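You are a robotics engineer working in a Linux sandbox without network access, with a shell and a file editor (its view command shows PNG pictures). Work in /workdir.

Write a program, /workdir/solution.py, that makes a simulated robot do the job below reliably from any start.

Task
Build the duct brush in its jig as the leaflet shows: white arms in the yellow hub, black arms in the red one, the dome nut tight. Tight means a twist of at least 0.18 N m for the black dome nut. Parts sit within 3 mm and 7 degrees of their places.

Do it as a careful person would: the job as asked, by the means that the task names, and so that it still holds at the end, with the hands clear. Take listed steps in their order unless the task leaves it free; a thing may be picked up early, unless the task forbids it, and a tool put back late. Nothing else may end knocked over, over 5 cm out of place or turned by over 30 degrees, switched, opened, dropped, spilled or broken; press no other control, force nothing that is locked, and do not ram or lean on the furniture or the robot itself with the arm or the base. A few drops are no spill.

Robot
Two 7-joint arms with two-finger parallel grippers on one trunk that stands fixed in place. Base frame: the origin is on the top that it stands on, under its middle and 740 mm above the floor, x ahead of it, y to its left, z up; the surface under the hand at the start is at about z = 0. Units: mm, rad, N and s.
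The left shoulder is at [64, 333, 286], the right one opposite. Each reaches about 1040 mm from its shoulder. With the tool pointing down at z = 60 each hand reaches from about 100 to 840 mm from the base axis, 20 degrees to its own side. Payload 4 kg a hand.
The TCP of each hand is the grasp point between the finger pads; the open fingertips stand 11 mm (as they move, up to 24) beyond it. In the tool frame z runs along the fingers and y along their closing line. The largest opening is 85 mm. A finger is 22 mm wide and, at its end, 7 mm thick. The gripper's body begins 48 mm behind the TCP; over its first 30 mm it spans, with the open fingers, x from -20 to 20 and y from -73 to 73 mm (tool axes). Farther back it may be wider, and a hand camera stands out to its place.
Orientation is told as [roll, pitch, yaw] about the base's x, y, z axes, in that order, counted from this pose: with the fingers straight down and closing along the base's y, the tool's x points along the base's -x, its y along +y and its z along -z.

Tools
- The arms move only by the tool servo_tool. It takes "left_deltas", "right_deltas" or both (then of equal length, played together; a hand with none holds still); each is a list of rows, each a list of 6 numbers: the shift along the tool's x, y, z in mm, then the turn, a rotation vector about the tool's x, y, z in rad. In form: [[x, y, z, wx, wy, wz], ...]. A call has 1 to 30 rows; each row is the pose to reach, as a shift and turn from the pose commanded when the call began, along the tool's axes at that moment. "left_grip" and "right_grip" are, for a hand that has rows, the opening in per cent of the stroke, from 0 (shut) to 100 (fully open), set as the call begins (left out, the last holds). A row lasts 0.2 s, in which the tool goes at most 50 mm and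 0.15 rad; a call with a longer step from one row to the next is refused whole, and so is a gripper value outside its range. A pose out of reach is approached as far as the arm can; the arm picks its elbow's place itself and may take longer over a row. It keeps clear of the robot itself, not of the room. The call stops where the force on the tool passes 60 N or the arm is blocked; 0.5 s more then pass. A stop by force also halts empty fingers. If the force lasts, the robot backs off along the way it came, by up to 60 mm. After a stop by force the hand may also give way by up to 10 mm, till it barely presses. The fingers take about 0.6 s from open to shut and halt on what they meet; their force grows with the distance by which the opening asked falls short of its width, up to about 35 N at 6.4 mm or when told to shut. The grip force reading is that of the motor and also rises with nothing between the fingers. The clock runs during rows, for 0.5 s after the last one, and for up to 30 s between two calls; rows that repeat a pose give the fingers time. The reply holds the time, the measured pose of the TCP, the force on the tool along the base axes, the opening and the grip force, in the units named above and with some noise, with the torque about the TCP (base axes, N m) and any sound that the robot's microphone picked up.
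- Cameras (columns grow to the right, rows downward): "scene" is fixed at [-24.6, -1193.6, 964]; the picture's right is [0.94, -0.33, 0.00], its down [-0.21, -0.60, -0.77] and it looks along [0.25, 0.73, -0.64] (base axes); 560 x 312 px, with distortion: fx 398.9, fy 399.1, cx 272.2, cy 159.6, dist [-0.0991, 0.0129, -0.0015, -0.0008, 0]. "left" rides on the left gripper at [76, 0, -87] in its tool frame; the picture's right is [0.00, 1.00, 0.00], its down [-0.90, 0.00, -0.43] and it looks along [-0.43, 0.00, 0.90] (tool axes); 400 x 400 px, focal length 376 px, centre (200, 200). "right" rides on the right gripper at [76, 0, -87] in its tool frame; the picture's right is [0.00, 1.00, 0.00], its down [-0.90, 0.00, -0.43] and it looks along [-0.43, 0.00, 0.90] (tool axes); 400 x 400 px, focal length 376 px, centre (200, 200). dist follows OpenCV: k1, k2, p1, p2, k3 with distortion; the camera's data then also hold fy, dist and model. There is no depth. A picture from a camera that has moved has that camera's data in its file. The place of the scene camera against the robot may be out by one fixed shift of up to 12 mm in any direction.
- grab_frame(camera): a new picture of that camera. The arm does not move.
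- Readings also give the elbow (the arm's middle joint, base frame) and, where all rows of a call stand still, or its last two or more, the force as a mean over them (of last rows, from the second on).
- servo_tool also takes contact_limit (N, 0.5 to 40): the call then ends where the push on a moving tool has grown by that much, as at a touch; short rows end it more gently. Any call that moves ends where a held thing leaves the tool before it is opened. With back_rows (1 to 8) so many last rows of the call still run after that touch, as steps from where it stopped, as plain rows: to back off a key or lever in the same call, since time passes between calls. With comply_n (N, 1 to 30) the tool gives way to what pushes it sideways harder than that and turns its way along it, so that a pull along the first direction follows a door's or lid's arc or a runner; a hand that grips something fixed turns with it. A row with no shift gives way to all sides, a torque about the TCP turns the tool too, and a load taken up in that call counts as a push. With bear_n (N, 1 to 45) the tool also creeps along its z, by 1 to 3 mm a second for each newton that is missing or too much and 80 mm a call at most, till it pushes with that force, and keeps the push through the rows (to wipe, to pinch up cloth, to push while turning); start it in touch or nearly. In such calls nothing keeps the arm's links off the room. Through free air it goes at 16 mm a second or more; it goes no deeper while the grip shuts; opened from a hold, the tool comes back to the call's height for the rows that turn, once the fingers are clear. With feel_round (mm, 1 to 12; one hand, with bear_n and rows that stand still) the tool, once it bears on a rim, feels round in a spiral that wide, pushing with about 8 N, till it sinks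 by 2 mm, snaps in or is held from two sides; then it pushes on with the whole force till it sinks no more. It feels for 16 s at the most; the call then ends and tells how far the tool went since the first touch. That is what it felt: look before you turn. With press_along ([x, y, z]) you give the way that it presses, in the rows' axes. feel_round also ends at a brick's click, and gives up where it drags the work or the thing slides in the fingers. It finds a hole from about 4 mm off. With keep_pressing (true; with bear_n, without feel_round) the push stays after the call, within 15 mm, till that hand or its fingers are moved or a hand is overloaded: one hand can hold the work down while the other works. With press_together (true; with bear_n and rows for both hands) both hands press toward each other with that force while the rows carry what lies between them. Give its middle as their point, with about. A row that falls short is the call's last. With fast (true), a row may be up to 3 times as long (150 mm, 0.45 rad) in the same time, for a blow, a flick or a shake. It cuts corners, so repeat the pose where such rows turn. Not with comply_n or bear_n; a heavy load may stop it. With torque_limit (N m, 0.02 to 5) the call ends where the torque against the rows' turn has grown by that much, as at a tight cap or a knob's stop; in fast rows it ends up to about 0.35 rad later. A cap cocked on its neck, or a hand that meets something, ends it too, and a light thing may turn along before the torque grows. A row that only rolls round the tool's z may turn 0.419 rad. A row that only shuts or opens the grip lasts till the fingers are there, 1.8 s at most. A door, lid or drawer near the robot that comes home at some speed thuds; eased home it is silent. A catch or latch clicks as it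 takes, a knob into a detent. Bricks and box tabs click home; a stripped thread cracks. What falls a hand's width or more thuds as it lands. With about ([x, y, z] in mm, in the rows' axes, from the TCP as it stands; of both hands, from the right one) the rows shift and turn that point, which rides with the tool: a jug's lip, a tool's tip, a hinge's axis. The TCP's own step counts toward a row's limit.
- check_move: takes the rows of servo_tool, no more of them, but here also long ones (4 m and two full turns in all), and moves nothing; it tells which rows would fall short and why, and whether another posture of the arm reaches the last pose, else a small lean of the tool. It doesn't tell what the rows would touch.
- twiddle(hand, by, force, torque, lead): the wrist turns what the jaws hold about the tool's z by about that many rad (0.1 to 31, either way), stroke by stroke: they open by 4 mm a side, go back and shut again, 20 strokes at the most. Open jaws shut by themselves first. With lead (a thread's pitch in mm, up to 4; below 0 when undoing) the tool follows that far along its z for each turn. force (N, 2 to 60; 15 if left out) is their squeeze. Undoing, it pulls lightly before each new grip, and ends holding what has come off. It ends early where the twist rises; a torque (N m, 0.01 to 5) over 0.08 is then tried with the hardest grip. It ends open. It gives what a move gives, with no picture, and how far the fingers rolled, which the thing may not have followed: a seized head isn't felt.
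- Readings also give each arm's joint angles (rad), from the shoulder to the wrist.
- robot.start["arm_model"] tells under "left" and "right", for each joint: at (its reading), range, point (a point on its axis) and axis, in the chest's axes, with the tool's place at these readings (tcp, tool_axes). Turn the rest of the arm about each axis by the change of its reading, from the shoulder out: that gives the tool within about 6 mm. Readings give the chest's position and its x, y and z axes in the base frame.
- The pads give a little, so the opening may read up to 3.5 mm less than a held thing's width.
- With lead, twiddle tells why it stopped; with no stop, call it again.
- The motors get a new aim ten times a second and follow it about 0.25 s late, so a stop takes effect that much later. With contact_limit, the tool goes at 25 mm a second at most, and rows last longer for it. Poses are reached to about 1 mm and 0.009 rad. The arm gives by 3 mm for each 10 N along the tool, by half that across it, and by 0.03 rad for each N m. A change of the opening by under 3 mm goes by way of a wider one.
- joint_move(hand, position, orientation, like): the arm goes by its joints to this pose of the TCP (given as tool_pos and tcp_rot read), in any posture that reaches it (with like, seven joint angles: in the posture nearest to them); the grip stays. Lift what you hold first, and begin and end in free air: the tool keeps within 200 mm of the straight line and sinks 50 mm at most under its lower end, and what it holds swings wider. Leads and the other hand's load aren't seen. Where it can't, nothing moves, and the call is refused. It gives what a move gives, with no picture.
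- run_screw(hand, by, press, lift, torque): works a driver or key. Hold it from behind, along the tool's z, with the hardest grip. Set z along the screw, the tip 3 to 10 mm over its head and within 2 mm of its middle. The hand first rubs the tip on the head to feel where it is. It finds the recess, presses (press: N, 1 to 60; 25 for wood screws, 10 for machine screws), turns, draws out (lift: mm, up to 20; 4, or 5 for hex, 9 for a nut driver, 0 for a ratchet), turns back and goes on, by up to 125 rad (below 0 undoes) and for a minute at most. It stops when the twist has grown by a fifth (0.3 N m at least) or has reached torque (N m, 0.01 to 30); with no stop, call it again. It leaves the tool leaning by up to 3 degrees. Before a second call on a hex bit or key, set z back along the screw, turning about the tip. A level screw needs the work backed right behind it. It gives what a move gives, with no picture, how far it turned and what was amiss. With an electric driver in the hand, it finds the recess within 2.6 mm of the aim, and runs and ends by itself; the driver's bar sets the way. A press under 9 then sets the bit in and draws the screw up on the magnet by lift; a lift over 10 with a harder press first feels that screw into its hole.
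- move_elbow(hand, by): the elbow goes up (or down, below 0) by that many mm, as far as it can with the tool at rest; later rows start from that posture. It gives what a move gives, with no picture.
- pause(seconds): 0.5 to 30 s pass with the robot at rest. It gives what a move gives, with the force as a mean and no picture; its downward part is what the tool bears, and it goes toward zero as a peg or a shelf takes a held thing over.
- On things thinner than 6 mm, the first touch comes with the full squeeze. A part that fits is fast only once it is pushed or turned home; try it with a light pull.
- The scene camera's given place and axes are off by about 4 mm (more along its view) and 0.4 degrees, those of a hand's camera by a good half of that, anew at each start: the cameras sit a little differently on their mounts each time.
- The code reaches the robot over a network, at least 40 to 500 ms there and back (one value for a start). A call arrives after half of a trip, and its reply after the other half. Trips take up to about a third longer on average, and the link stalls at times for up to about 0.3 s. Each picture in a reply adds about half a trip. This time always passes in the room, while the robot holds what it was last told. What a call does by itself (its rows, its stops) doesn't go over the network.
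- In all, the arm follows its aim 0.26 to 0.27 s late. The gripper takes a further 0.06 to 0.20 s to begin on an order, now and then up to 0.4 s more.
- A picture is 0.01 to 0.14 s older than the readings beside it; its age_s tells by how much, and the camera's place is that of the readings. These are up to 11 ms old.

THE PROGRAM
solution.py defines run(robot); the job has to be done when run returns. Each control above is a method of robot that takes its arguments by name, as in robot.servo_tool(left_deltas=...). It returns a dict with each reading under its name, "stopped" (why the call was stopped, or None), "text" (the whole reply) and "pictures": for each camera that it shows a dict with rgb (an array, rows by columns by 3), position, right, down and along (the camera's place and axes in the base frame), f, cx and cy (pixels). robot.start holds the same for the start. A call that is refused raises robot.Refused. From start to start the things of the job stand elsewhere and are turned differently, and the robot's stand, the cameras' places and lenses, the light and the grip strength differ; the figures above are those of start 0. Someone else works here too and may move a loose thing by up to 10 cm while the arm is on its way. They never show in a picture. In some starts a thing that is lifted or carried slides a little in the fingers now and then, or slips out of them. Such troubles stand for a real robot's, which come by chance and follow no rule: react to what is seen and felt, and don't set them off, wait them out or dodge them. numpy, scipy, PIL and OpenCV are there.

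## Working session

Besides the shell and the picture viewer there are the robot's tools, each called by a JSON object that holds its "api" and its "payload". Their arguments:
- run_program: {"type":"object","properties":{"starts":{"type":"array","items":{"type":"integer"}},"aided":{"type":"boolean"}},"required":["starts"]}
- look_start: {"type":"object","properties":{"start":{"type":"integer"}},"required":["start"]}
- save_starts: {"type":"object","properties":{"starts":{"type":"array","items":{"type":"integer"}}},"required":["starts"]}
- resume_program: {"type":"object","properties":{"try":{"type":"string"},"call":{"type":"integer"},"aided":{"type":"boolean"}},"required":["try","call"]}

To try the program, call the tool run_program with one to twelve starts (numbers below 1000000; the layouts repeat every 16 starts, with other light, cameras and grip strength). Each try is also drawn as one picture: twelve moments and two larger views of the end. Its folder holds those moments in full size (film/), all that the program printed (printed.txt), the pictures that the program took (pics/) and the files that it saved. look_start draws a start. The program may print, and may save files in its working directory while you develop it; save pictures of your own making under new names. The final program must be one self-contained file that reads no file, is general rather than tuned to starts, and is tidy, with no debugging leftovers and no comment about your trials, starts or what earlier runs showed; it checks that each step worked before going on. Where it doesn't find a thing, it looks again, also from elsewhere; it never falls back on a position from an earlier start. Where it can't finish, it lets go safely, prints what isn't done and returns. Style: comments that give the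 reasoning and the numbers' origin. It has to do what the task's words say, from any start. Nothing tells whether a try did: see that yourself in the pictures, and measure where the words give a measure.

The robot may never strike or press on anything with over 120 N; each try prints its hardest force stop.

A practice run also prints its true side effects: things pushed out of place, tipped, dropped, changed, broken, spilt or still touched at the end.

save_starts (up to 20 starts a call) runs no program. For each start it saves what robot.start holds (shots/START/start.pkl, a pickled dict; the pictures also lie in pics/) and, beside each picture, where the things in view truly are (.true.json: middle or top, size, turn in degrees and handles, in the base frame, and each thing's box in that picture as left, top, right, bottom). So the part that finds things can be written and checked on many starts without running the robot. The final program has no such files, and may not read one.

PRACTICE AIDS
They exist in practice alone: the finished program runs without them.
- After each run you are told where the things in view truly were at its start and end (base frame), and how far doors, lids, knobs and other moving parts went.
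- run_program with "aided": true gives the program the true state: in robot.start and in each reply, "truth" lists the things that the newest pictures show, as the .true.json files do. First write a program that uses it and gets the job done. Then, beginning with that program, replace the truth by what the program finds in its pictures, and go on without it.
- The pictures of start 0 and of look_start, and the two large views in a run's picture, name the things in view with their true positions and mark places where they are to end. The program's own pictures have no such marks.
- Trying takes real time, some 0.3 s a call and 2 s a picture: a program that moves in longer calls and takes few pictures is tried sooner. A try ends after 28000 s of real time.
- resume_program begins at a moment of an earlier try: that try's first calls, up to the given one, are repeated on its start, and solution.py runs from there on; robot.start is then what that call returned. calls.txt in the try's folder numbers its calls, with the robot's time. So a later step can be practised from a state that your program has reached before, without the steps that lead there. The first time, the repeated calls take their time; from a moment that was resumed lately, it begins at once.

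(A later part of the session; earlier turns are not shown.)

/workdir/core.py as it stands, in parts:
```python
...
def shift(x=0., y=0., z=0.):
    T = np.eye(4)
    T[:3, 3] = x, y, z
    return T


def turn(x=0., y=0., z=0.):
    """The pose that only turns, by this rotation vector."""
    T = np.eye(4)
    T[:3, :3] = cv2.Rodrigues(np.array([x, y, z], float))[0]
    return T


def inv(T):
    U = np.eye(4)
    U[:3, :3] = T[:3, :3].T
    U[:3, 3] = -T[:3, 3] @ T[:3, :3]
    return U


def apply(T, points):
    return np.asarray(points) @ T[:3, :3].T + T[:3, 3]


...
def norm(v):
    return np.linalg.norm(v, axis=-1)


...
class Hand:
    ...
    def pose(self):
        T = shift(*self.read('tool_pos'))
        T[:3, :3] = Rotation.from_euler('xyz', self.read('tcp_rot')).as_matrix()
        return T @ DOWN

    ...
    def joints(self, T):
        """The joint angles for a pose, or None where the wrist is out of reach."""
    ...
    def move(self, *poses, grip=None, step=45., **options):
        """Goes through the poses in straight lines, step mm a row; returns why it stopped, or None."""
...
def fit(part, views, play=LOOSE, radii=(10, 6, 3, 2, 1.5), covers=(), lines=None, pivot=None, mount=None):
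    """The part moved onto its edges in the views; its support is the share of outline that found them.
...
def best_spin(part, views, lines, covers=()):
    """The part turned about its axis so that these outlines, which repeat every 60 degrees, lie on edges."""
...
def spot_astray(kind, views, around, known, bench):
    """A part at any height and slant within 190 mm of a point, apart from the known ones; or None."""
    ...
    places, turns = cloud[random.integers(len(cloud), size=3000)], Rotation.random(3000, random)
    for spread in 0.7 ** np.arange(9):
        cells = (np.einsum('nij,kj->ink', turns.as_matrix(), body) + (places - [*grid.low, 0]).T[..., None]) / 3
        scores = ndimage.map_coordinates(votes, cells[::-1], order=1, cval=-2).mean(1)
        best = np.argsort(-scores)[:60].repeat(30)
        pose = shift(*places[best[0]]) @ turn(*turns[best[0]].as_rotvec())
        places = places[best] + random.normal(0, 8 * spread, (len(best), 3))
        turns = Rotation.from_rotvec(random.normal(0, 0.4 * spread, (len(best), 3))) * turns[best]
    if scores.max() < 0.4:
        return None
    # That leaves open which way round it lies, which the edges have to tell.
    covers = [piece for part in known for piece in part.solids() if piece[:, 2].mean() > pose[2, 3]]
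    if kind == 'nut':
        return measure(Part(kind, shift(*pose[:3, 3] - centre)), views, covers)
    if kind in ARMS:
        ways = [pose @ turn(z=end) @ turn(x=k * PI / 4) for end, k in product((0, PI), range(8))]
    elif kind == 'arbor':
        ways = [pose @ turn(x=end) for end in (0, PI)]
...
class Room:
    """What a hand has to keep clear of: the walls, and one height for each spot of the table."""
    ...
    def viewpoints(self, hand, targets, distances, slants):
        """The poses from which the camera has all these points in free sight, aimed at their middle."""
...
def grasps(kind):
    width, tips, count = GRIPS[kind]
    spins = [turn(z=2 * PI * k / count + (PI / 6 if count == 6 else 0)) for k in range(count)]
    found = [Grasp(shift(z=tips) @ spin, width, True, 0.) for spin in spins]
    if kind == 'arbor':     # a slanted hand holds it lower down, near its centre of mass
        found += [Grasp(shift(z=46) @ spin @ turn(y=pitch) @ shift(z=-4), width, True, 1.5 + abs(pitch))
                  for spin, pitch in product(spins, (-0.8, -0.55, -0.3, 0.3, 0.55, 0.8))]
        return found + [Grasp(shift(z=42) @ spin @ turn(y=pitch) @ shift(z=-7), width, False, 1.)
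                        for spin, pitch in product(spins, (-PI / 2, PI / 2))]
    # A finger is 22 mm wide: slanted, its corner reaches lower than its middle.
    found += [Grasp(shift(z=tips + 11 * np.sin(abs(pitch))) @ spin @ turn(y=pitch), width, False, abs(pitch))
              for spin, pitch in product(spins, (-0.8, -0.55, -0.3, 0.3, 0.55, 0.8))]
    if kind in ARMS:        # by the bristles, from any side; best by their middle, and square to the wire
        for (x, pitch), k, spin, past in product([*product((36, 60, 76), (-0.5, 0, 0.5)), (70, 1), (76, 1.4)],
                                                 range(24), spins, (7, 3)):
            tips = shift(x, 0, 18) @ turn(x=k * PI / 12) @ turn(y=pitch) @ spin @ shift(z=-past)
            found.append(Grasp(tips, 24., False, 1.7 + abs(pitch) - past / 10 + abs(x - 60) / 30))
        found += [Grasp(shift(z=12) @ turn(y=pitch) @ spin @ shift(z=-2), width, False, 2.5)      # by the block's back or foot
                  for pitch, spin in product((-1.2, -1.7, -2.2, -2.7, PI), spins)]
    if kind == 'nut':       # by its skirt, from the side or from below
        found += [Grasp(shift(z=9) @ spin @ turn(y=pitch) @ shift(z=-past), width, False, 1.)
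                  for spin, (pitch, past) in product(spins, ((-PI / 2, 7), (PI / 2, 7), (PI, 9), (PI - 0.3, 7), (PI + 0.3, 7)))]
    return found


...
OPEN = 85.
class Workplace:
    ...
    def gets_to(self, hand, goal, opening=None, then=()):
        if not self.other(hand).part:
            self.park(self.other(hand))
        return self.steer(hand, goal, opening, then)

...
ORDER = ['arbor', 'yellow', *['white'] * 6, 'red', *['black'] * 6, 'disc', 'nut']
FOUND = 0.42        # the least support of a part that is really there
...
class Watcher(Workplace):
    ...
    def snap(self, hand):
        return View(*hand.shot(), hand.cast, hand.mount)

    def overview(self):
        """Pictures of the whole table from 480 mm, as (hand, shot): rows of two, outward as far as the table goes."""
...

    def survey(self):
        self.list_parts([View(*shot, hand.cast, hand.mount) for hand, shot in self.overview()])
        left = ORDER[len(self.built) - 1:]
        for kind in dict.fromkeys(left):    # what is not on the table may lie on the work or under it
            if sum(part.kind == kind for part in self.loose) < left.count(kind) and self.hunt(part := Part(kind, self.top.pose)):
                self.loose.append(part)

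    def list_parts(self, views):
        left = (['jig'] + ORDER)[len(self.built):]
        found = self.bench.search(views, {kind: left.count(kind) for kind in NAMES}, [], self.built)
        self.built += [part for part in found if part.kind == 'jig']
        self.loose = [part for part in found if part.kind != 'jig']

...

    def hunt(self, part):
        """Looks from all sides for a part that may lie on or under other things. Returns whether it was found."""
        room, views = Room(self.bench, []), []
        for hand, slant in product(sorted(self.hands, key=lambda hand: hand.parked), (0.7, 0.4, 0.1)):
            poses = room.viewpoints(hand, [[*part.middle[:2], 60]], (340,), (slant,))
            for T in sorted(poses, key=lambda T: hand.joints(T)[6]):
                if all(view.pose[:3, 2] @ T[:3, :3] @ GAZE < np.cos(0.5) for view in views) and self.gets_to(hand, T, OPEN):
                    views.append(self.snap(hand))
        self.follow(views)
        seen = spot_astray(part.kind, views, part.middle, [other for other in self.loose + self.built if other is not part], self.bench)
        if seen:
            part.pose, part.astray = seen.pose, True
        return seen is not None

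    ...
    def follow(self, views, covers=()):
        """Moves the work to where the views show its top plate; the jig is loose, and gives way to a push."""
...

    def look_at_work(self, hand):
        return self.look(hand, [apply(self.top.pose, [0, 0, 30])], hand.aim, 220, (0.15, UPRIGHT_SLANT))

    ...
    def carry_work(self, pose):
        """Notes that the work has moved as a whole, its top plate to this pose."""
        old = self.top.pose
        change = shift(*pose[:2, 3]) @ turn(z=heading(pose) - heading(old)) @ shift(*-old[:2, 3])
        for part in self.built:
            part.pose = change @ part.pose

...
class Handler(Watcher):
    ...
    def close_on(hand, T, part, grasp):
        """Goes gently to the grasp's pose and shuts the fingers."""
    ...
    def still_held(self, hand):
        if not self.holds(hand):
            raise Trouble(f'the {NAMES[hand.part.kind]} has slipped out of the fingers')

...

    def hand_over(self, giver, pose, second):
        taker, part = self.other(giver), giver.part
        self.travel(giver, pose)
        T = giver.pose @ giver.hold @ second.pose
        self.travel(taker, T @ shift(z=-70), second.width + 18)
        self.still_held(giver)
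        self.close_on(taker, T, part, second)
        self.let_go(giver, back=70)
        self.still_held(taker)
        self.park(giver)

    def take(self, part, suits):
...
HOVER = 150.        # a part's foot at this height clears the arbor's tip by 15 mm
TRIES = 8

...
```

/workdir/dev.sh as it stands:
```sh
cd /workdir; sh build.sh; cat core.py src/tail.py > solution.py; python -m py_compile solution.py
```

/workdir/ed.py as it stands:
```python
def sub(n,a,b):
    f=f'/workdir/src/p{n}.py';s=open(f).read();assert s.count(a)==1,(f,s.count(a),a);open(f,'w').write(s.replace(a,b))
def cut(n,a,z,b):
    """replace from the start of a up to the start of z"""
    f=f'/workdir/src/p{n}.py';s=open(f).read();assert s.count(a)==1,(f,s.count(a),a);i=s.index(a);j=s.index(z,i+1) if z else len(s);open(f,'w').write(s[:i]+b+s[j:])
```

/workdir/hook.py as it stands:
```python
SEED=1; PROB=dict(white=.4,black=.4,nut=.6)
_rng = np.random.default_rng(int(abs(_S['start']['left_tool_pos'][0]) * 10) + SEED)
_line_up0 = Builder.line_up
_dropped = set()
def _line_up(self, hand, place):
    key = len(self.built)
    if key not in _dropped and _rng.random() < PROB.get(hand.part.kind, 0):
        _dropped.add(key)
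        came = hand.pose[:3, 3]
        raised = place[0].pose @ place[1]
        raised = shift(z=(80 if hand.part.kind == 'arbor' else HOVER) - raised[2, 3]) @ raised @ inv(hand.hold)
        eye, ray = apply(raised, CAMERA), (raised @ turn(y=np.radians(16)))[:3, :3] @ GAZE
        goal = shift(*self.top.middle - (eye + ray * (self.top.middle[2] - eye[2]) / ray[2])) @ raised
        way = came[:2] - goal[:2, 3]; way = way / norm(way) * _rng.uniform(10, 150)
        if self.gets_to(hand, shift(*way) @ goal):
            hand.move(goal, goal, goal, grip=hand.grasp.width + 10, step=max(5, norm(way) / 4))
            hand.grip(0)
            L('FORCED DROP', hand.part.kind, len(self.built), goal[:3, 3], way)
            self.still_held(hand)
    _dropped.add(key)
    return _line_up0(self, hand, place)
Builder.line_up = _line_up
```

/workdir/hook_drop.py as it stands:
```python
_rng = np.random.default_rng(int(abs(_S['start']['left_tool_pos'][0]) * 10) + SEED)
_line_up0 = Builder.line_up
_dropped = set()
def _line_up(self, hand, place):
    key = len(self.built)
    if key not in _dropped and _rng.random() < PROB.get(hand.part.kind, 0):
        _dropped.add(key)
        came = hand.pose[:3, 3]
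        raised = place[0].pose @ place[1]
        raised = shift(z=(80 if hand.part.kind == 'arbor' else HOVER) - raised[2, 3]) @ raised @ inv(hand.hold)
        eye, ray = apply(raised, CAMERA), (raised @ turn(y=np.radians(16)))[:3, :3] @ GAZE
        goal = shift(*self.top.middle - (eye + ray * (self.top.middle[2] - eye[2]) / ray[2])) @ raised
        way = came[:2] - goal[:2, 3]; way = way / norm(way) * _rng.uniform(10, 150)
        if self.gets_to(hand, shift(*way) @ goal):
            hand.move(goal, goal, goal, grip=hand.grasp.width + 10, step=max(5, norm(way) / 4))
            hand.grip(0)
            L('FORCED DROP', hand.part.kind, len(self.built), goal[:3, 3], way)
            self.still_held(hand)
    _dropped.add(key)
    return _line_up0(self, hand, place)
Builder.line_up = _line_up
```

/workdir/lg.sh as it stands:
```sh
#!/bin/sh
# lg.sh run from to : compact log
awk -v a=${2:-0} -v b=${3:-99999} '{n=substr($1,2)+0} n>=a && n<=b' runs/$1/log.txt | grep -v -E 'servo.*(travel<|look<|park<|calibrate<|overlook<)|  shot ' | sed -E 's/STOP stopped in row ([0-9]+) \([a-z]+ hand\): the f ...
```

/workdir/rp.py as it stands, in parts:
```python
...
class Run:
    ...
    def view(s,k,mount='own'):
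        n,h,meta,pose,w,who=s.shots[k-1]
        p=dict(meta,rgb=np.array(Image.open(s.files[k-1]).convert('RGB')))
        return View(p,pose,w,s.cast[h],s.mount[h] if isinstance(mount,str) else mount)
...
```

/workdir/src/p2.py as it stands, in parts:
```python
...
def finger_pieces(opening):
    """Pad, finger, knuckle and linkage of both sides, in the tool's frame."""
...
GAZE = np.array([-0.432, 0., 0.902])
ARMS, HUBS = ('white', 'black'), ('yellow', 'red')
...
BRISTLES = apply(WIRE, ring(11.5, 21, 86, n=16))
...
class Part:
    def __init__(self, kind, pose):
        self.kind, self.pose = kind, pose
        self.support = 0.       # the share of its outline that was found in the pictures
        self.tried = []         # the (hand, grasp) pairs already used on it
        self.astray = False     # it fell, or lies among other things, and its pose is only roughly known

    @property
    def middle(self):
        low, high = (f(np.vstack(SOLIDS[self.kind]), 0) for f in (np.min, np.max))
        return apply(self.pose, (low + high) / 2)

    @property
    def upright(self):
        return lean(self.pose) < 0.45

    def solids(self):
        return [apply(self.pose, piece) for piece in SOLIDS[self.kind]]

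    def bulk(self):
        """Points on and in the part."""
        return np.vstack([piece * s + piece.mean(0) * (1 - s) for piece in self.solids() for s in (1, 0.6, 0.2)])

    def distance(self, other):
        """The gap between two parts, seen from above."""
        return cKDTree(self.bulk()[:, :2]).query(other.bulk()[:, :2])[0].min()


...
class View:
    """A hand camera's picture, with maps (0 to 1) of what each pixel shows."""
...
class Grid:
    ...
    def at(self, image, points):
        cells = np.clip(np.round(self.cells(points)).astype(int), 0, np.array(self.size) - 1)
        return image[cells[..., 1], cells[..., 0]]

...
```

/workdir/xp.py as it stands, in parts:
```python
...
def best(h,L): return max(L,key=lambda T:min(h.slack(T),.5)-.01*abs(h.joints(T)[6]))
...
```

View /workdir/v/o.png

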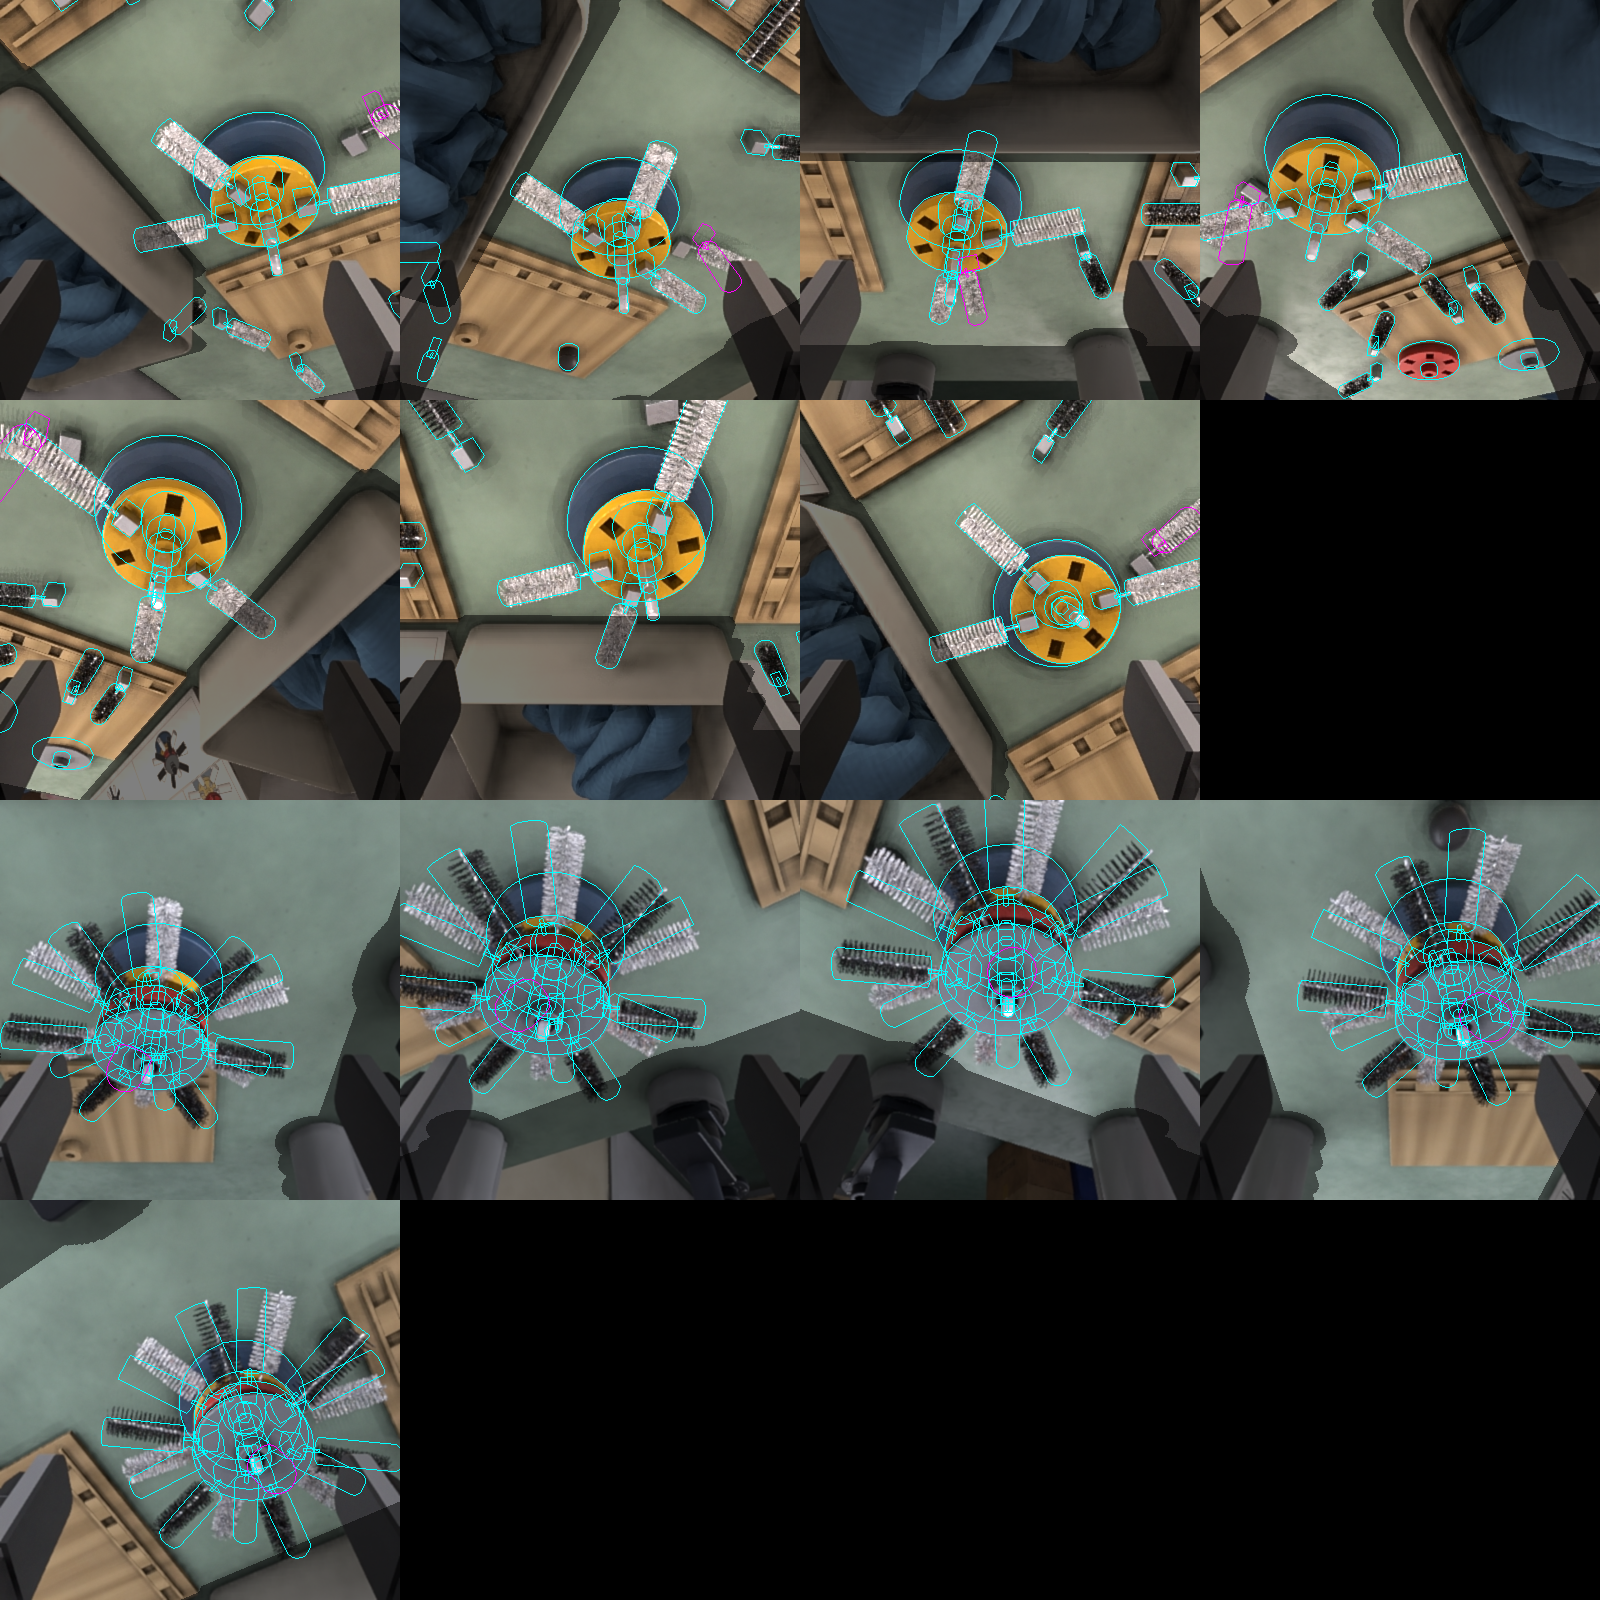

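```bash
cd /workdir && W=190 ./lg.sh 019_start4 412 440; echo; W=190 ./lg.sh 019_start15 436 465; grep -c "HAND OVER" runs/01[5-9]*/log.txt | grep -v ":0" | tr '\n' ' '; grep -E "TROUBLE.*hand_over" runs/01[5-9]*/log.txt
```

```text
[413 1026] joint l 0 [326. 304.7 383.4] F [ 0.3 0.4 -0.4] w 85.3 swing<drive<travel
[417 1030] search all ['disc[ 426. -512.]1.00', 'red[ 304. -558.]1.00', 'white[346. 316.]0.95', 'white[566. 130.]0.93', 'white[349. -96.]0.90', 'nut[432. 240.]0.88', 'black[ 442. -328.]0.76'
[422 1051] search {'white': 1} ['white[348. -96.]0.59']
[422 1051] measure white [346.9 -98.2 15.4] yaw -151.5 lean 90.1 sup 0.78 moved [-1.4 -2.2 0.7] | TRUE yaw -152.0 tilt 90 d [-0.1 0.8 -0.6]
[423 1056] servo r 9 [317.3 -91.2 81.3] F [1.3 0.3 0.2] w 41.3 {'right_grip': 49.4} drive<reach_for<pick
[424 1056] fit reach_for<pick white [347.1 -97.8 15.4] yaw -152.2 lean 90.1 sup 0.67 moved [0.2 0.4 0. ] | TRUE yaw -152.0 tilt 90 d [ 0.1 1.2 -0.6]
[424 1056] close_on right white cost 1.5 slack 0.58 tilt 20
[425 1059] servo r 9 [ 315.6 -107.9 38.9] F [ 0.3 -0.1 0.1] w 41.3 {'contact_limit': 5} close_on<reach_for<pick
[426 1060] servo r 1 [ 316. -106.2 39.1] F [0.7 0.1 0. ] w 41.3 {'contact_limit': 5} close_on<reach_for<pick
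[427 1062] servo r 1 [ 315.8 -106.5 40. ] F [0.6 0.6 1.4] w 23.8 {'right_grip': 0.0} grip<close_on<reach_for
[428 1063] servo r 4 [ 315.1 -106.3 65.1] F [-0.2 -0.7 -1. ] w 23.2 pick
[428 1063] HAND OVER
[431 1074] close_on left white cost 0.0 slack 0.65 tilt 39
[432 1078] servo l 14 [390.2 22.6 86.2] F [-0.2 0.8 -0.2] w 30.1 {'contact_limit': 5} close_on<hand_over
[433 1079] servo l 1 [390.3 22.8 86.3] F [-0.3 -0.4 1. ] w 0.0 {'left_grip': 0.0} grip<close_on<hand_over
[434 1081] servo l 1 [390.3 22.8 86.3] F [0.5 0.1 0.4] w 30.4 {'left_grip': 35.4} grip<close_on<hand_over
[435 1082] servo l 5 [412.4 64.1 142.1] F [0.1 0.4 0.6] w 30.4 close_on<hand_over
[435 1082] TROUBLE the fingers shut to 0 mm on the white arm close_on<hand_over
[439 1096] servo r 10 [342.2 84.2 37.1] F [-0.4 0. 0.9] w 22.9 {'contact_limit': 4} TOUCH put_down<recover
[440 1097] servo r 1 [342. 85. 37.] F [ 0.2 -0.2 1.3] w 40.2 {'right_grip': 47.1} grip<let_go<put_down

[437 1003] joint l 0 [337.9 244.7 384.1] F [ 0. -0.1 1.2] w 85.2 swing<drive<travel
[441 1008] search all ['disc[ 428. -600.]1.00', 'red[ 286. -512.]1.00', 'white[479. 309.]0.97', 'white[516. 123.]0.97', 'white[ 250. -123.]0.95', 'nut[294. 170.]0.91', 'black[ 150. -518.]0.8
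[447 1024] search {'white': 1} ['white[ 249. -125.]0.84']
[447 1024] measure white [ 248.5 -121.5 15. ] yaw -168.7 lean 90.2 sup 0.79 moved [-0.7 3.1 0.3] | TRUE yaw -169.0 tilt 90 d [ 1.5 -0.5 -1. ]
[449 1033] servo l 28 [ 227.2 -130.2 82. ] F [-1.2 0.8 0.2] w 41.9 {'left_grip': 49.4} drive<reach_for<pick
[450 1033] fit reach_for<pick white [ 248.4 -121. 15.1] yaw -168.8 lean 90.2 sup 0.74 moved [-0.1 0.4 0. ] | TRUE yaw -169.0 tilt 90 d [ 1.4 -0. -0.9]
[450 1033] close_on left white cost 1.5 slack 0.53 tilt 12
[451 1036] servo l 9 [ 215.9 -131.2 39.7] F [-0.6 -0.8 -1.2] w 41.9 {'contact_limit': 5} close_on<reach_for<pick
[452 1037] servo l 1 [ 216. -130.8 40.1] F [-0.7 0.3 -0.5] w 24.0 {'left_grip': 0.0} grip<close_on<reach_for
[453 1039] servo l 4 [ 217.1 -131.1 64.4] F [ 0.5 -1.3 0. ] w 24.0 pick
[453 1039] HAND OVER
[456 1049] joint l 0 [ 328. -106. 191.9] F [ 0.4 0.7 -0.4] w 24.0 swing<drive<travel
[458 1058] close_on right white cost 0.0 slack 0.53 tilt 52
[459 1062] servo r 15 [467.6 -30. 141.8] F [-0.6 -0.2 0.1] w 30.0 {'contact_limit': 5} TOUCH close_on<hand_over
[460 1064] servo r 5 [457.1 -78.8 183.2] F [-0.7 -0.1 -0.4] w 30.0 close_on<hand_over
[460 1064] TROUBLE the fingers met something 6 mm short of the white arm close_on<hand_over
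[464 1077] servo l 10 [405.8 97.5 57.4] F [0.1 1. 0.5] w 23.5 {'contact_limit': 4} TOUCH put_down<recover
[465 1078] servo l 1 [405. 98.1 57. ] F [-0.6 0. -0.1] w 40.5 {'left_grip': 47.1} grip<let_go<put_down
runs/016_start1/log.txt:1 runs/016_start4/log.txt:2 runs/016_start8/log.txt:1 runs/017_start0/log.txt:1 runs/017_start1/log.txt:1 runs/017_start12/log.txt:1 runs/017_start13/log.txt:4 runs/017_start14/log.txt:1 runs/017_start5/log.txt:1 runs/017_start6/log.txt:1 runs/017_start7/log.txt:3 runs/017_start8/log.txt:1 runs/017_start9/log.txt:2 runs/019_start11/log.txt:2 runs/019_start12/log.txt:2 runs/019_start15/log.txt:3 runs/019_start3/log.txt:7 runs/019_start4/log.txt:4 runs/017_start12/log.txt:[263 667] TROUBLE the fingers met something 4 mm short of the white arm close_on<hand_over<take
runs/019_start15/log.txt:[460 1064] TROUBLE the fingers met something 6 mm short of the white arm close_on<hand_over<take
runs/019_start3/log.txt:[241 580] TROUBLE the left hand was stopped: stopped in row 2 (left hand): the held thing left the tool; the commanded pose is now the measured one drive<travel<hand_over
runs/019_start4/log.txt:[435 1082] TROUBLE the fingers shut to 0 mm on the white arm close_on<hand_over<take
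```

```bash
cd /workdir && python - <<'E'
from ed import *
sub(3,"    if scores.max() < 0.4:\n","    if scores.max() < 0.8:\n")
sub(4,"(70, 1), (76, 1.4)]","(70, 0.85), (76, 1.4)]")
cut(5,"    def hunt(self, part):","    @property\n    def top(self)",'''    def hunt(self, part, least=FOUND):
        """Looks from all sides for a part that may lie on or under other things. Returns whether it was found."""
        around = part.middle
        for _ in range(3):
            room, views = Room(self.bench, []), []
            for hand, slant in product(sorted(self.hands, key=lambda hand: hand.parked), (0.7, 0.4, 0.1)):
                poses = room.viewpoints(hand, [[*around[:2], 60]], (340,), (slant,))
                for T in sorted(poses, key=lambda T: hand.joints(T)[6]):
                    if all(view.pose[:3, 2] @ T[:3, :3] @ GAZE < np.cos(0.5) for view in views) and self.gets_to(hand, T, OPEN):
                        views.append(self.snap(hand))
            self.follow_blow(views)
            seen = spot_astray(part.kind, views, around, [other for other in self.loose + self.built if other is not part], self.bench)
            if seen is None or norm(seen.middle[:2] - around[:2]) < 110:
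                break
            around = seen.middle        # it lies at the views' edge
        if seen is None or seen.support < least:
            return False
        part.pose, part.astray = seen.pose, True
        return True

''')
sub(5,'''    def look_at_work(self, hand):''','''    def follow_blow(self, views):
        """Follows the work after something may have fallen on it and turned it; the bristles show that best."""
        top, arms = self.top, [arm for arm in self.built if arm.kind in ARMS][-6:]
        if self.follow(views) and arms:
            lines = [(apply(inv(top.pose) @ arm.pose, BRISTLES), arm.kind + ' fuzz', False, []) for arm in arms]
            self.carry_work(best_spin(top, views, lines).pose)
            self.follow(views)

    def look_at_work(self, hand):''')
cut(5,"    def survey(self):","    def list_parts(",'''    def survey(self):
        self.list_parts([View(*shot, hand.cast, hand.mount) for hand, shot in self.overview()])
        # What does not lie on the table as parts do may lie on the work or under it, or stand on end somewhere.
        left = ORDER[len(self.built) - 1:]
        spots = [shift(x, y) for y, x in product((0, 280, -280, 560, -560), (230, 470)) if self.bench.grid.at(self.bench.open, [x, y])]
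        for kind in dict.fromkeys(left):
            for spot, least in [(spot, FOUND) for spot in [self.top.pose, *spots]] + [(self.top.pose, 0)]:
                if sum(part.kind == kind for part in self.loose) < left.count(kind) and self.hunt(part := Part(kind, spot), least):
                    self.loose.append(part)

''')
sub(6,'''        self.still_held(giver)
        self.close_on(taker, T, part, second)
''','''        self.still_held(giver)
        self.check_offer(giver)
        T = giver.pose @ giver.hold @ second.pose
        taker.move(T @ shift(z=-45), step=5, contact_limit=5)
        self.close_on(taker, T, part, second)
''')
sub(6,'''    def hand_over(self, giver, pose, second):''','''    def check_offer(self, giver):
        """Measures with both cameras how the part hangs in the giver's fingers; held off its middle, it may have swung."""
        views, pads = [self.snap(hand) for hand in self.hands], inv(giver.hold) @ shift(z=15)
        fingers = [apply(giver.pose, piece) for piece in finger_pieces(giver.width)]
        fits = [fit(Part(giver.part.kind, giver.pose @ giver.hold @ pads @ turn(y=swing) @ inv(pads)), views,
                    [5, 1, 5, 0.03, 0.12, 0.05], covers=fingers, pivot=pads) for swing in (0, -0.25, 0.25)]
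        seen = max(fits, key=lambda seen: seen.support + 0.1 * (seen is fits[0]))
        if seen.support > FOUND:
            giver.hold = inv(giver.pose) @ seen.pose

    def hand_over(self, giver, pose, second):''')
sub(7,"TRIES = 8","TRIES = 12")
E
sh dev.sh; (echo "SEED=2; PROB=dict(white=.35,black=.35,nut=.6,yellow=.3,red=.4,disc=.4,arbor=.3)"; cat hook_drop.py) > hook.py; python v/hunts.py 019_start15 | cut -c1-150
```

```text
019_start15 0 258 5 around [ 381. -113.] score 2.79 white [312.   -93.12  15.66] yaw -110.3 lean 87.6 sup 0.90 | true ([312.0, -93.0, 16.0], -110.0, 9
019_start15 3 407 7 around [ 430. -159.] score 1.35 white [ 252.87 -126.82   21.67] yaw -93.6 lean 75.4 sup 0.50 | true ([247.0, -121.0, 16.0], -169.0
019_start15 6 536 5 around [447. -91.] score 2.98 white [455.72 -40.35  45.86] yaw -16.7 lean 90.0 sup 0.92 | true ([455.0, -40.0, 48.0], -135.0, 90) 
019_start15 7 583 7 around [459.  81.] score 2.99 white [461.73  52.11  54.61] yaw -97.3 lean 90.4 sup 0.89 | true ([462.0, 53.0, 57.0], -71.0, 90) 3.
019_start15 10 639 7 around [ 391. -159.] score 0.00 None | true ([462.0, 53.0, 57.0], -71.0, 90) 0.5s
019_start15 11 645 3 around [ 562. -322.] score 0.08 None | true ([462.0, 53.0, 57.0], -71.0, 90) 0.4s
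019_start15 13 692 7 around [ 390. -156.] score 0.83 white [ 214.83 -322.24   79.11] yaw 49.9 lean 153.8 sup 0.45 | true ([462.0, 53.0, 57.0], -71.0, 
```

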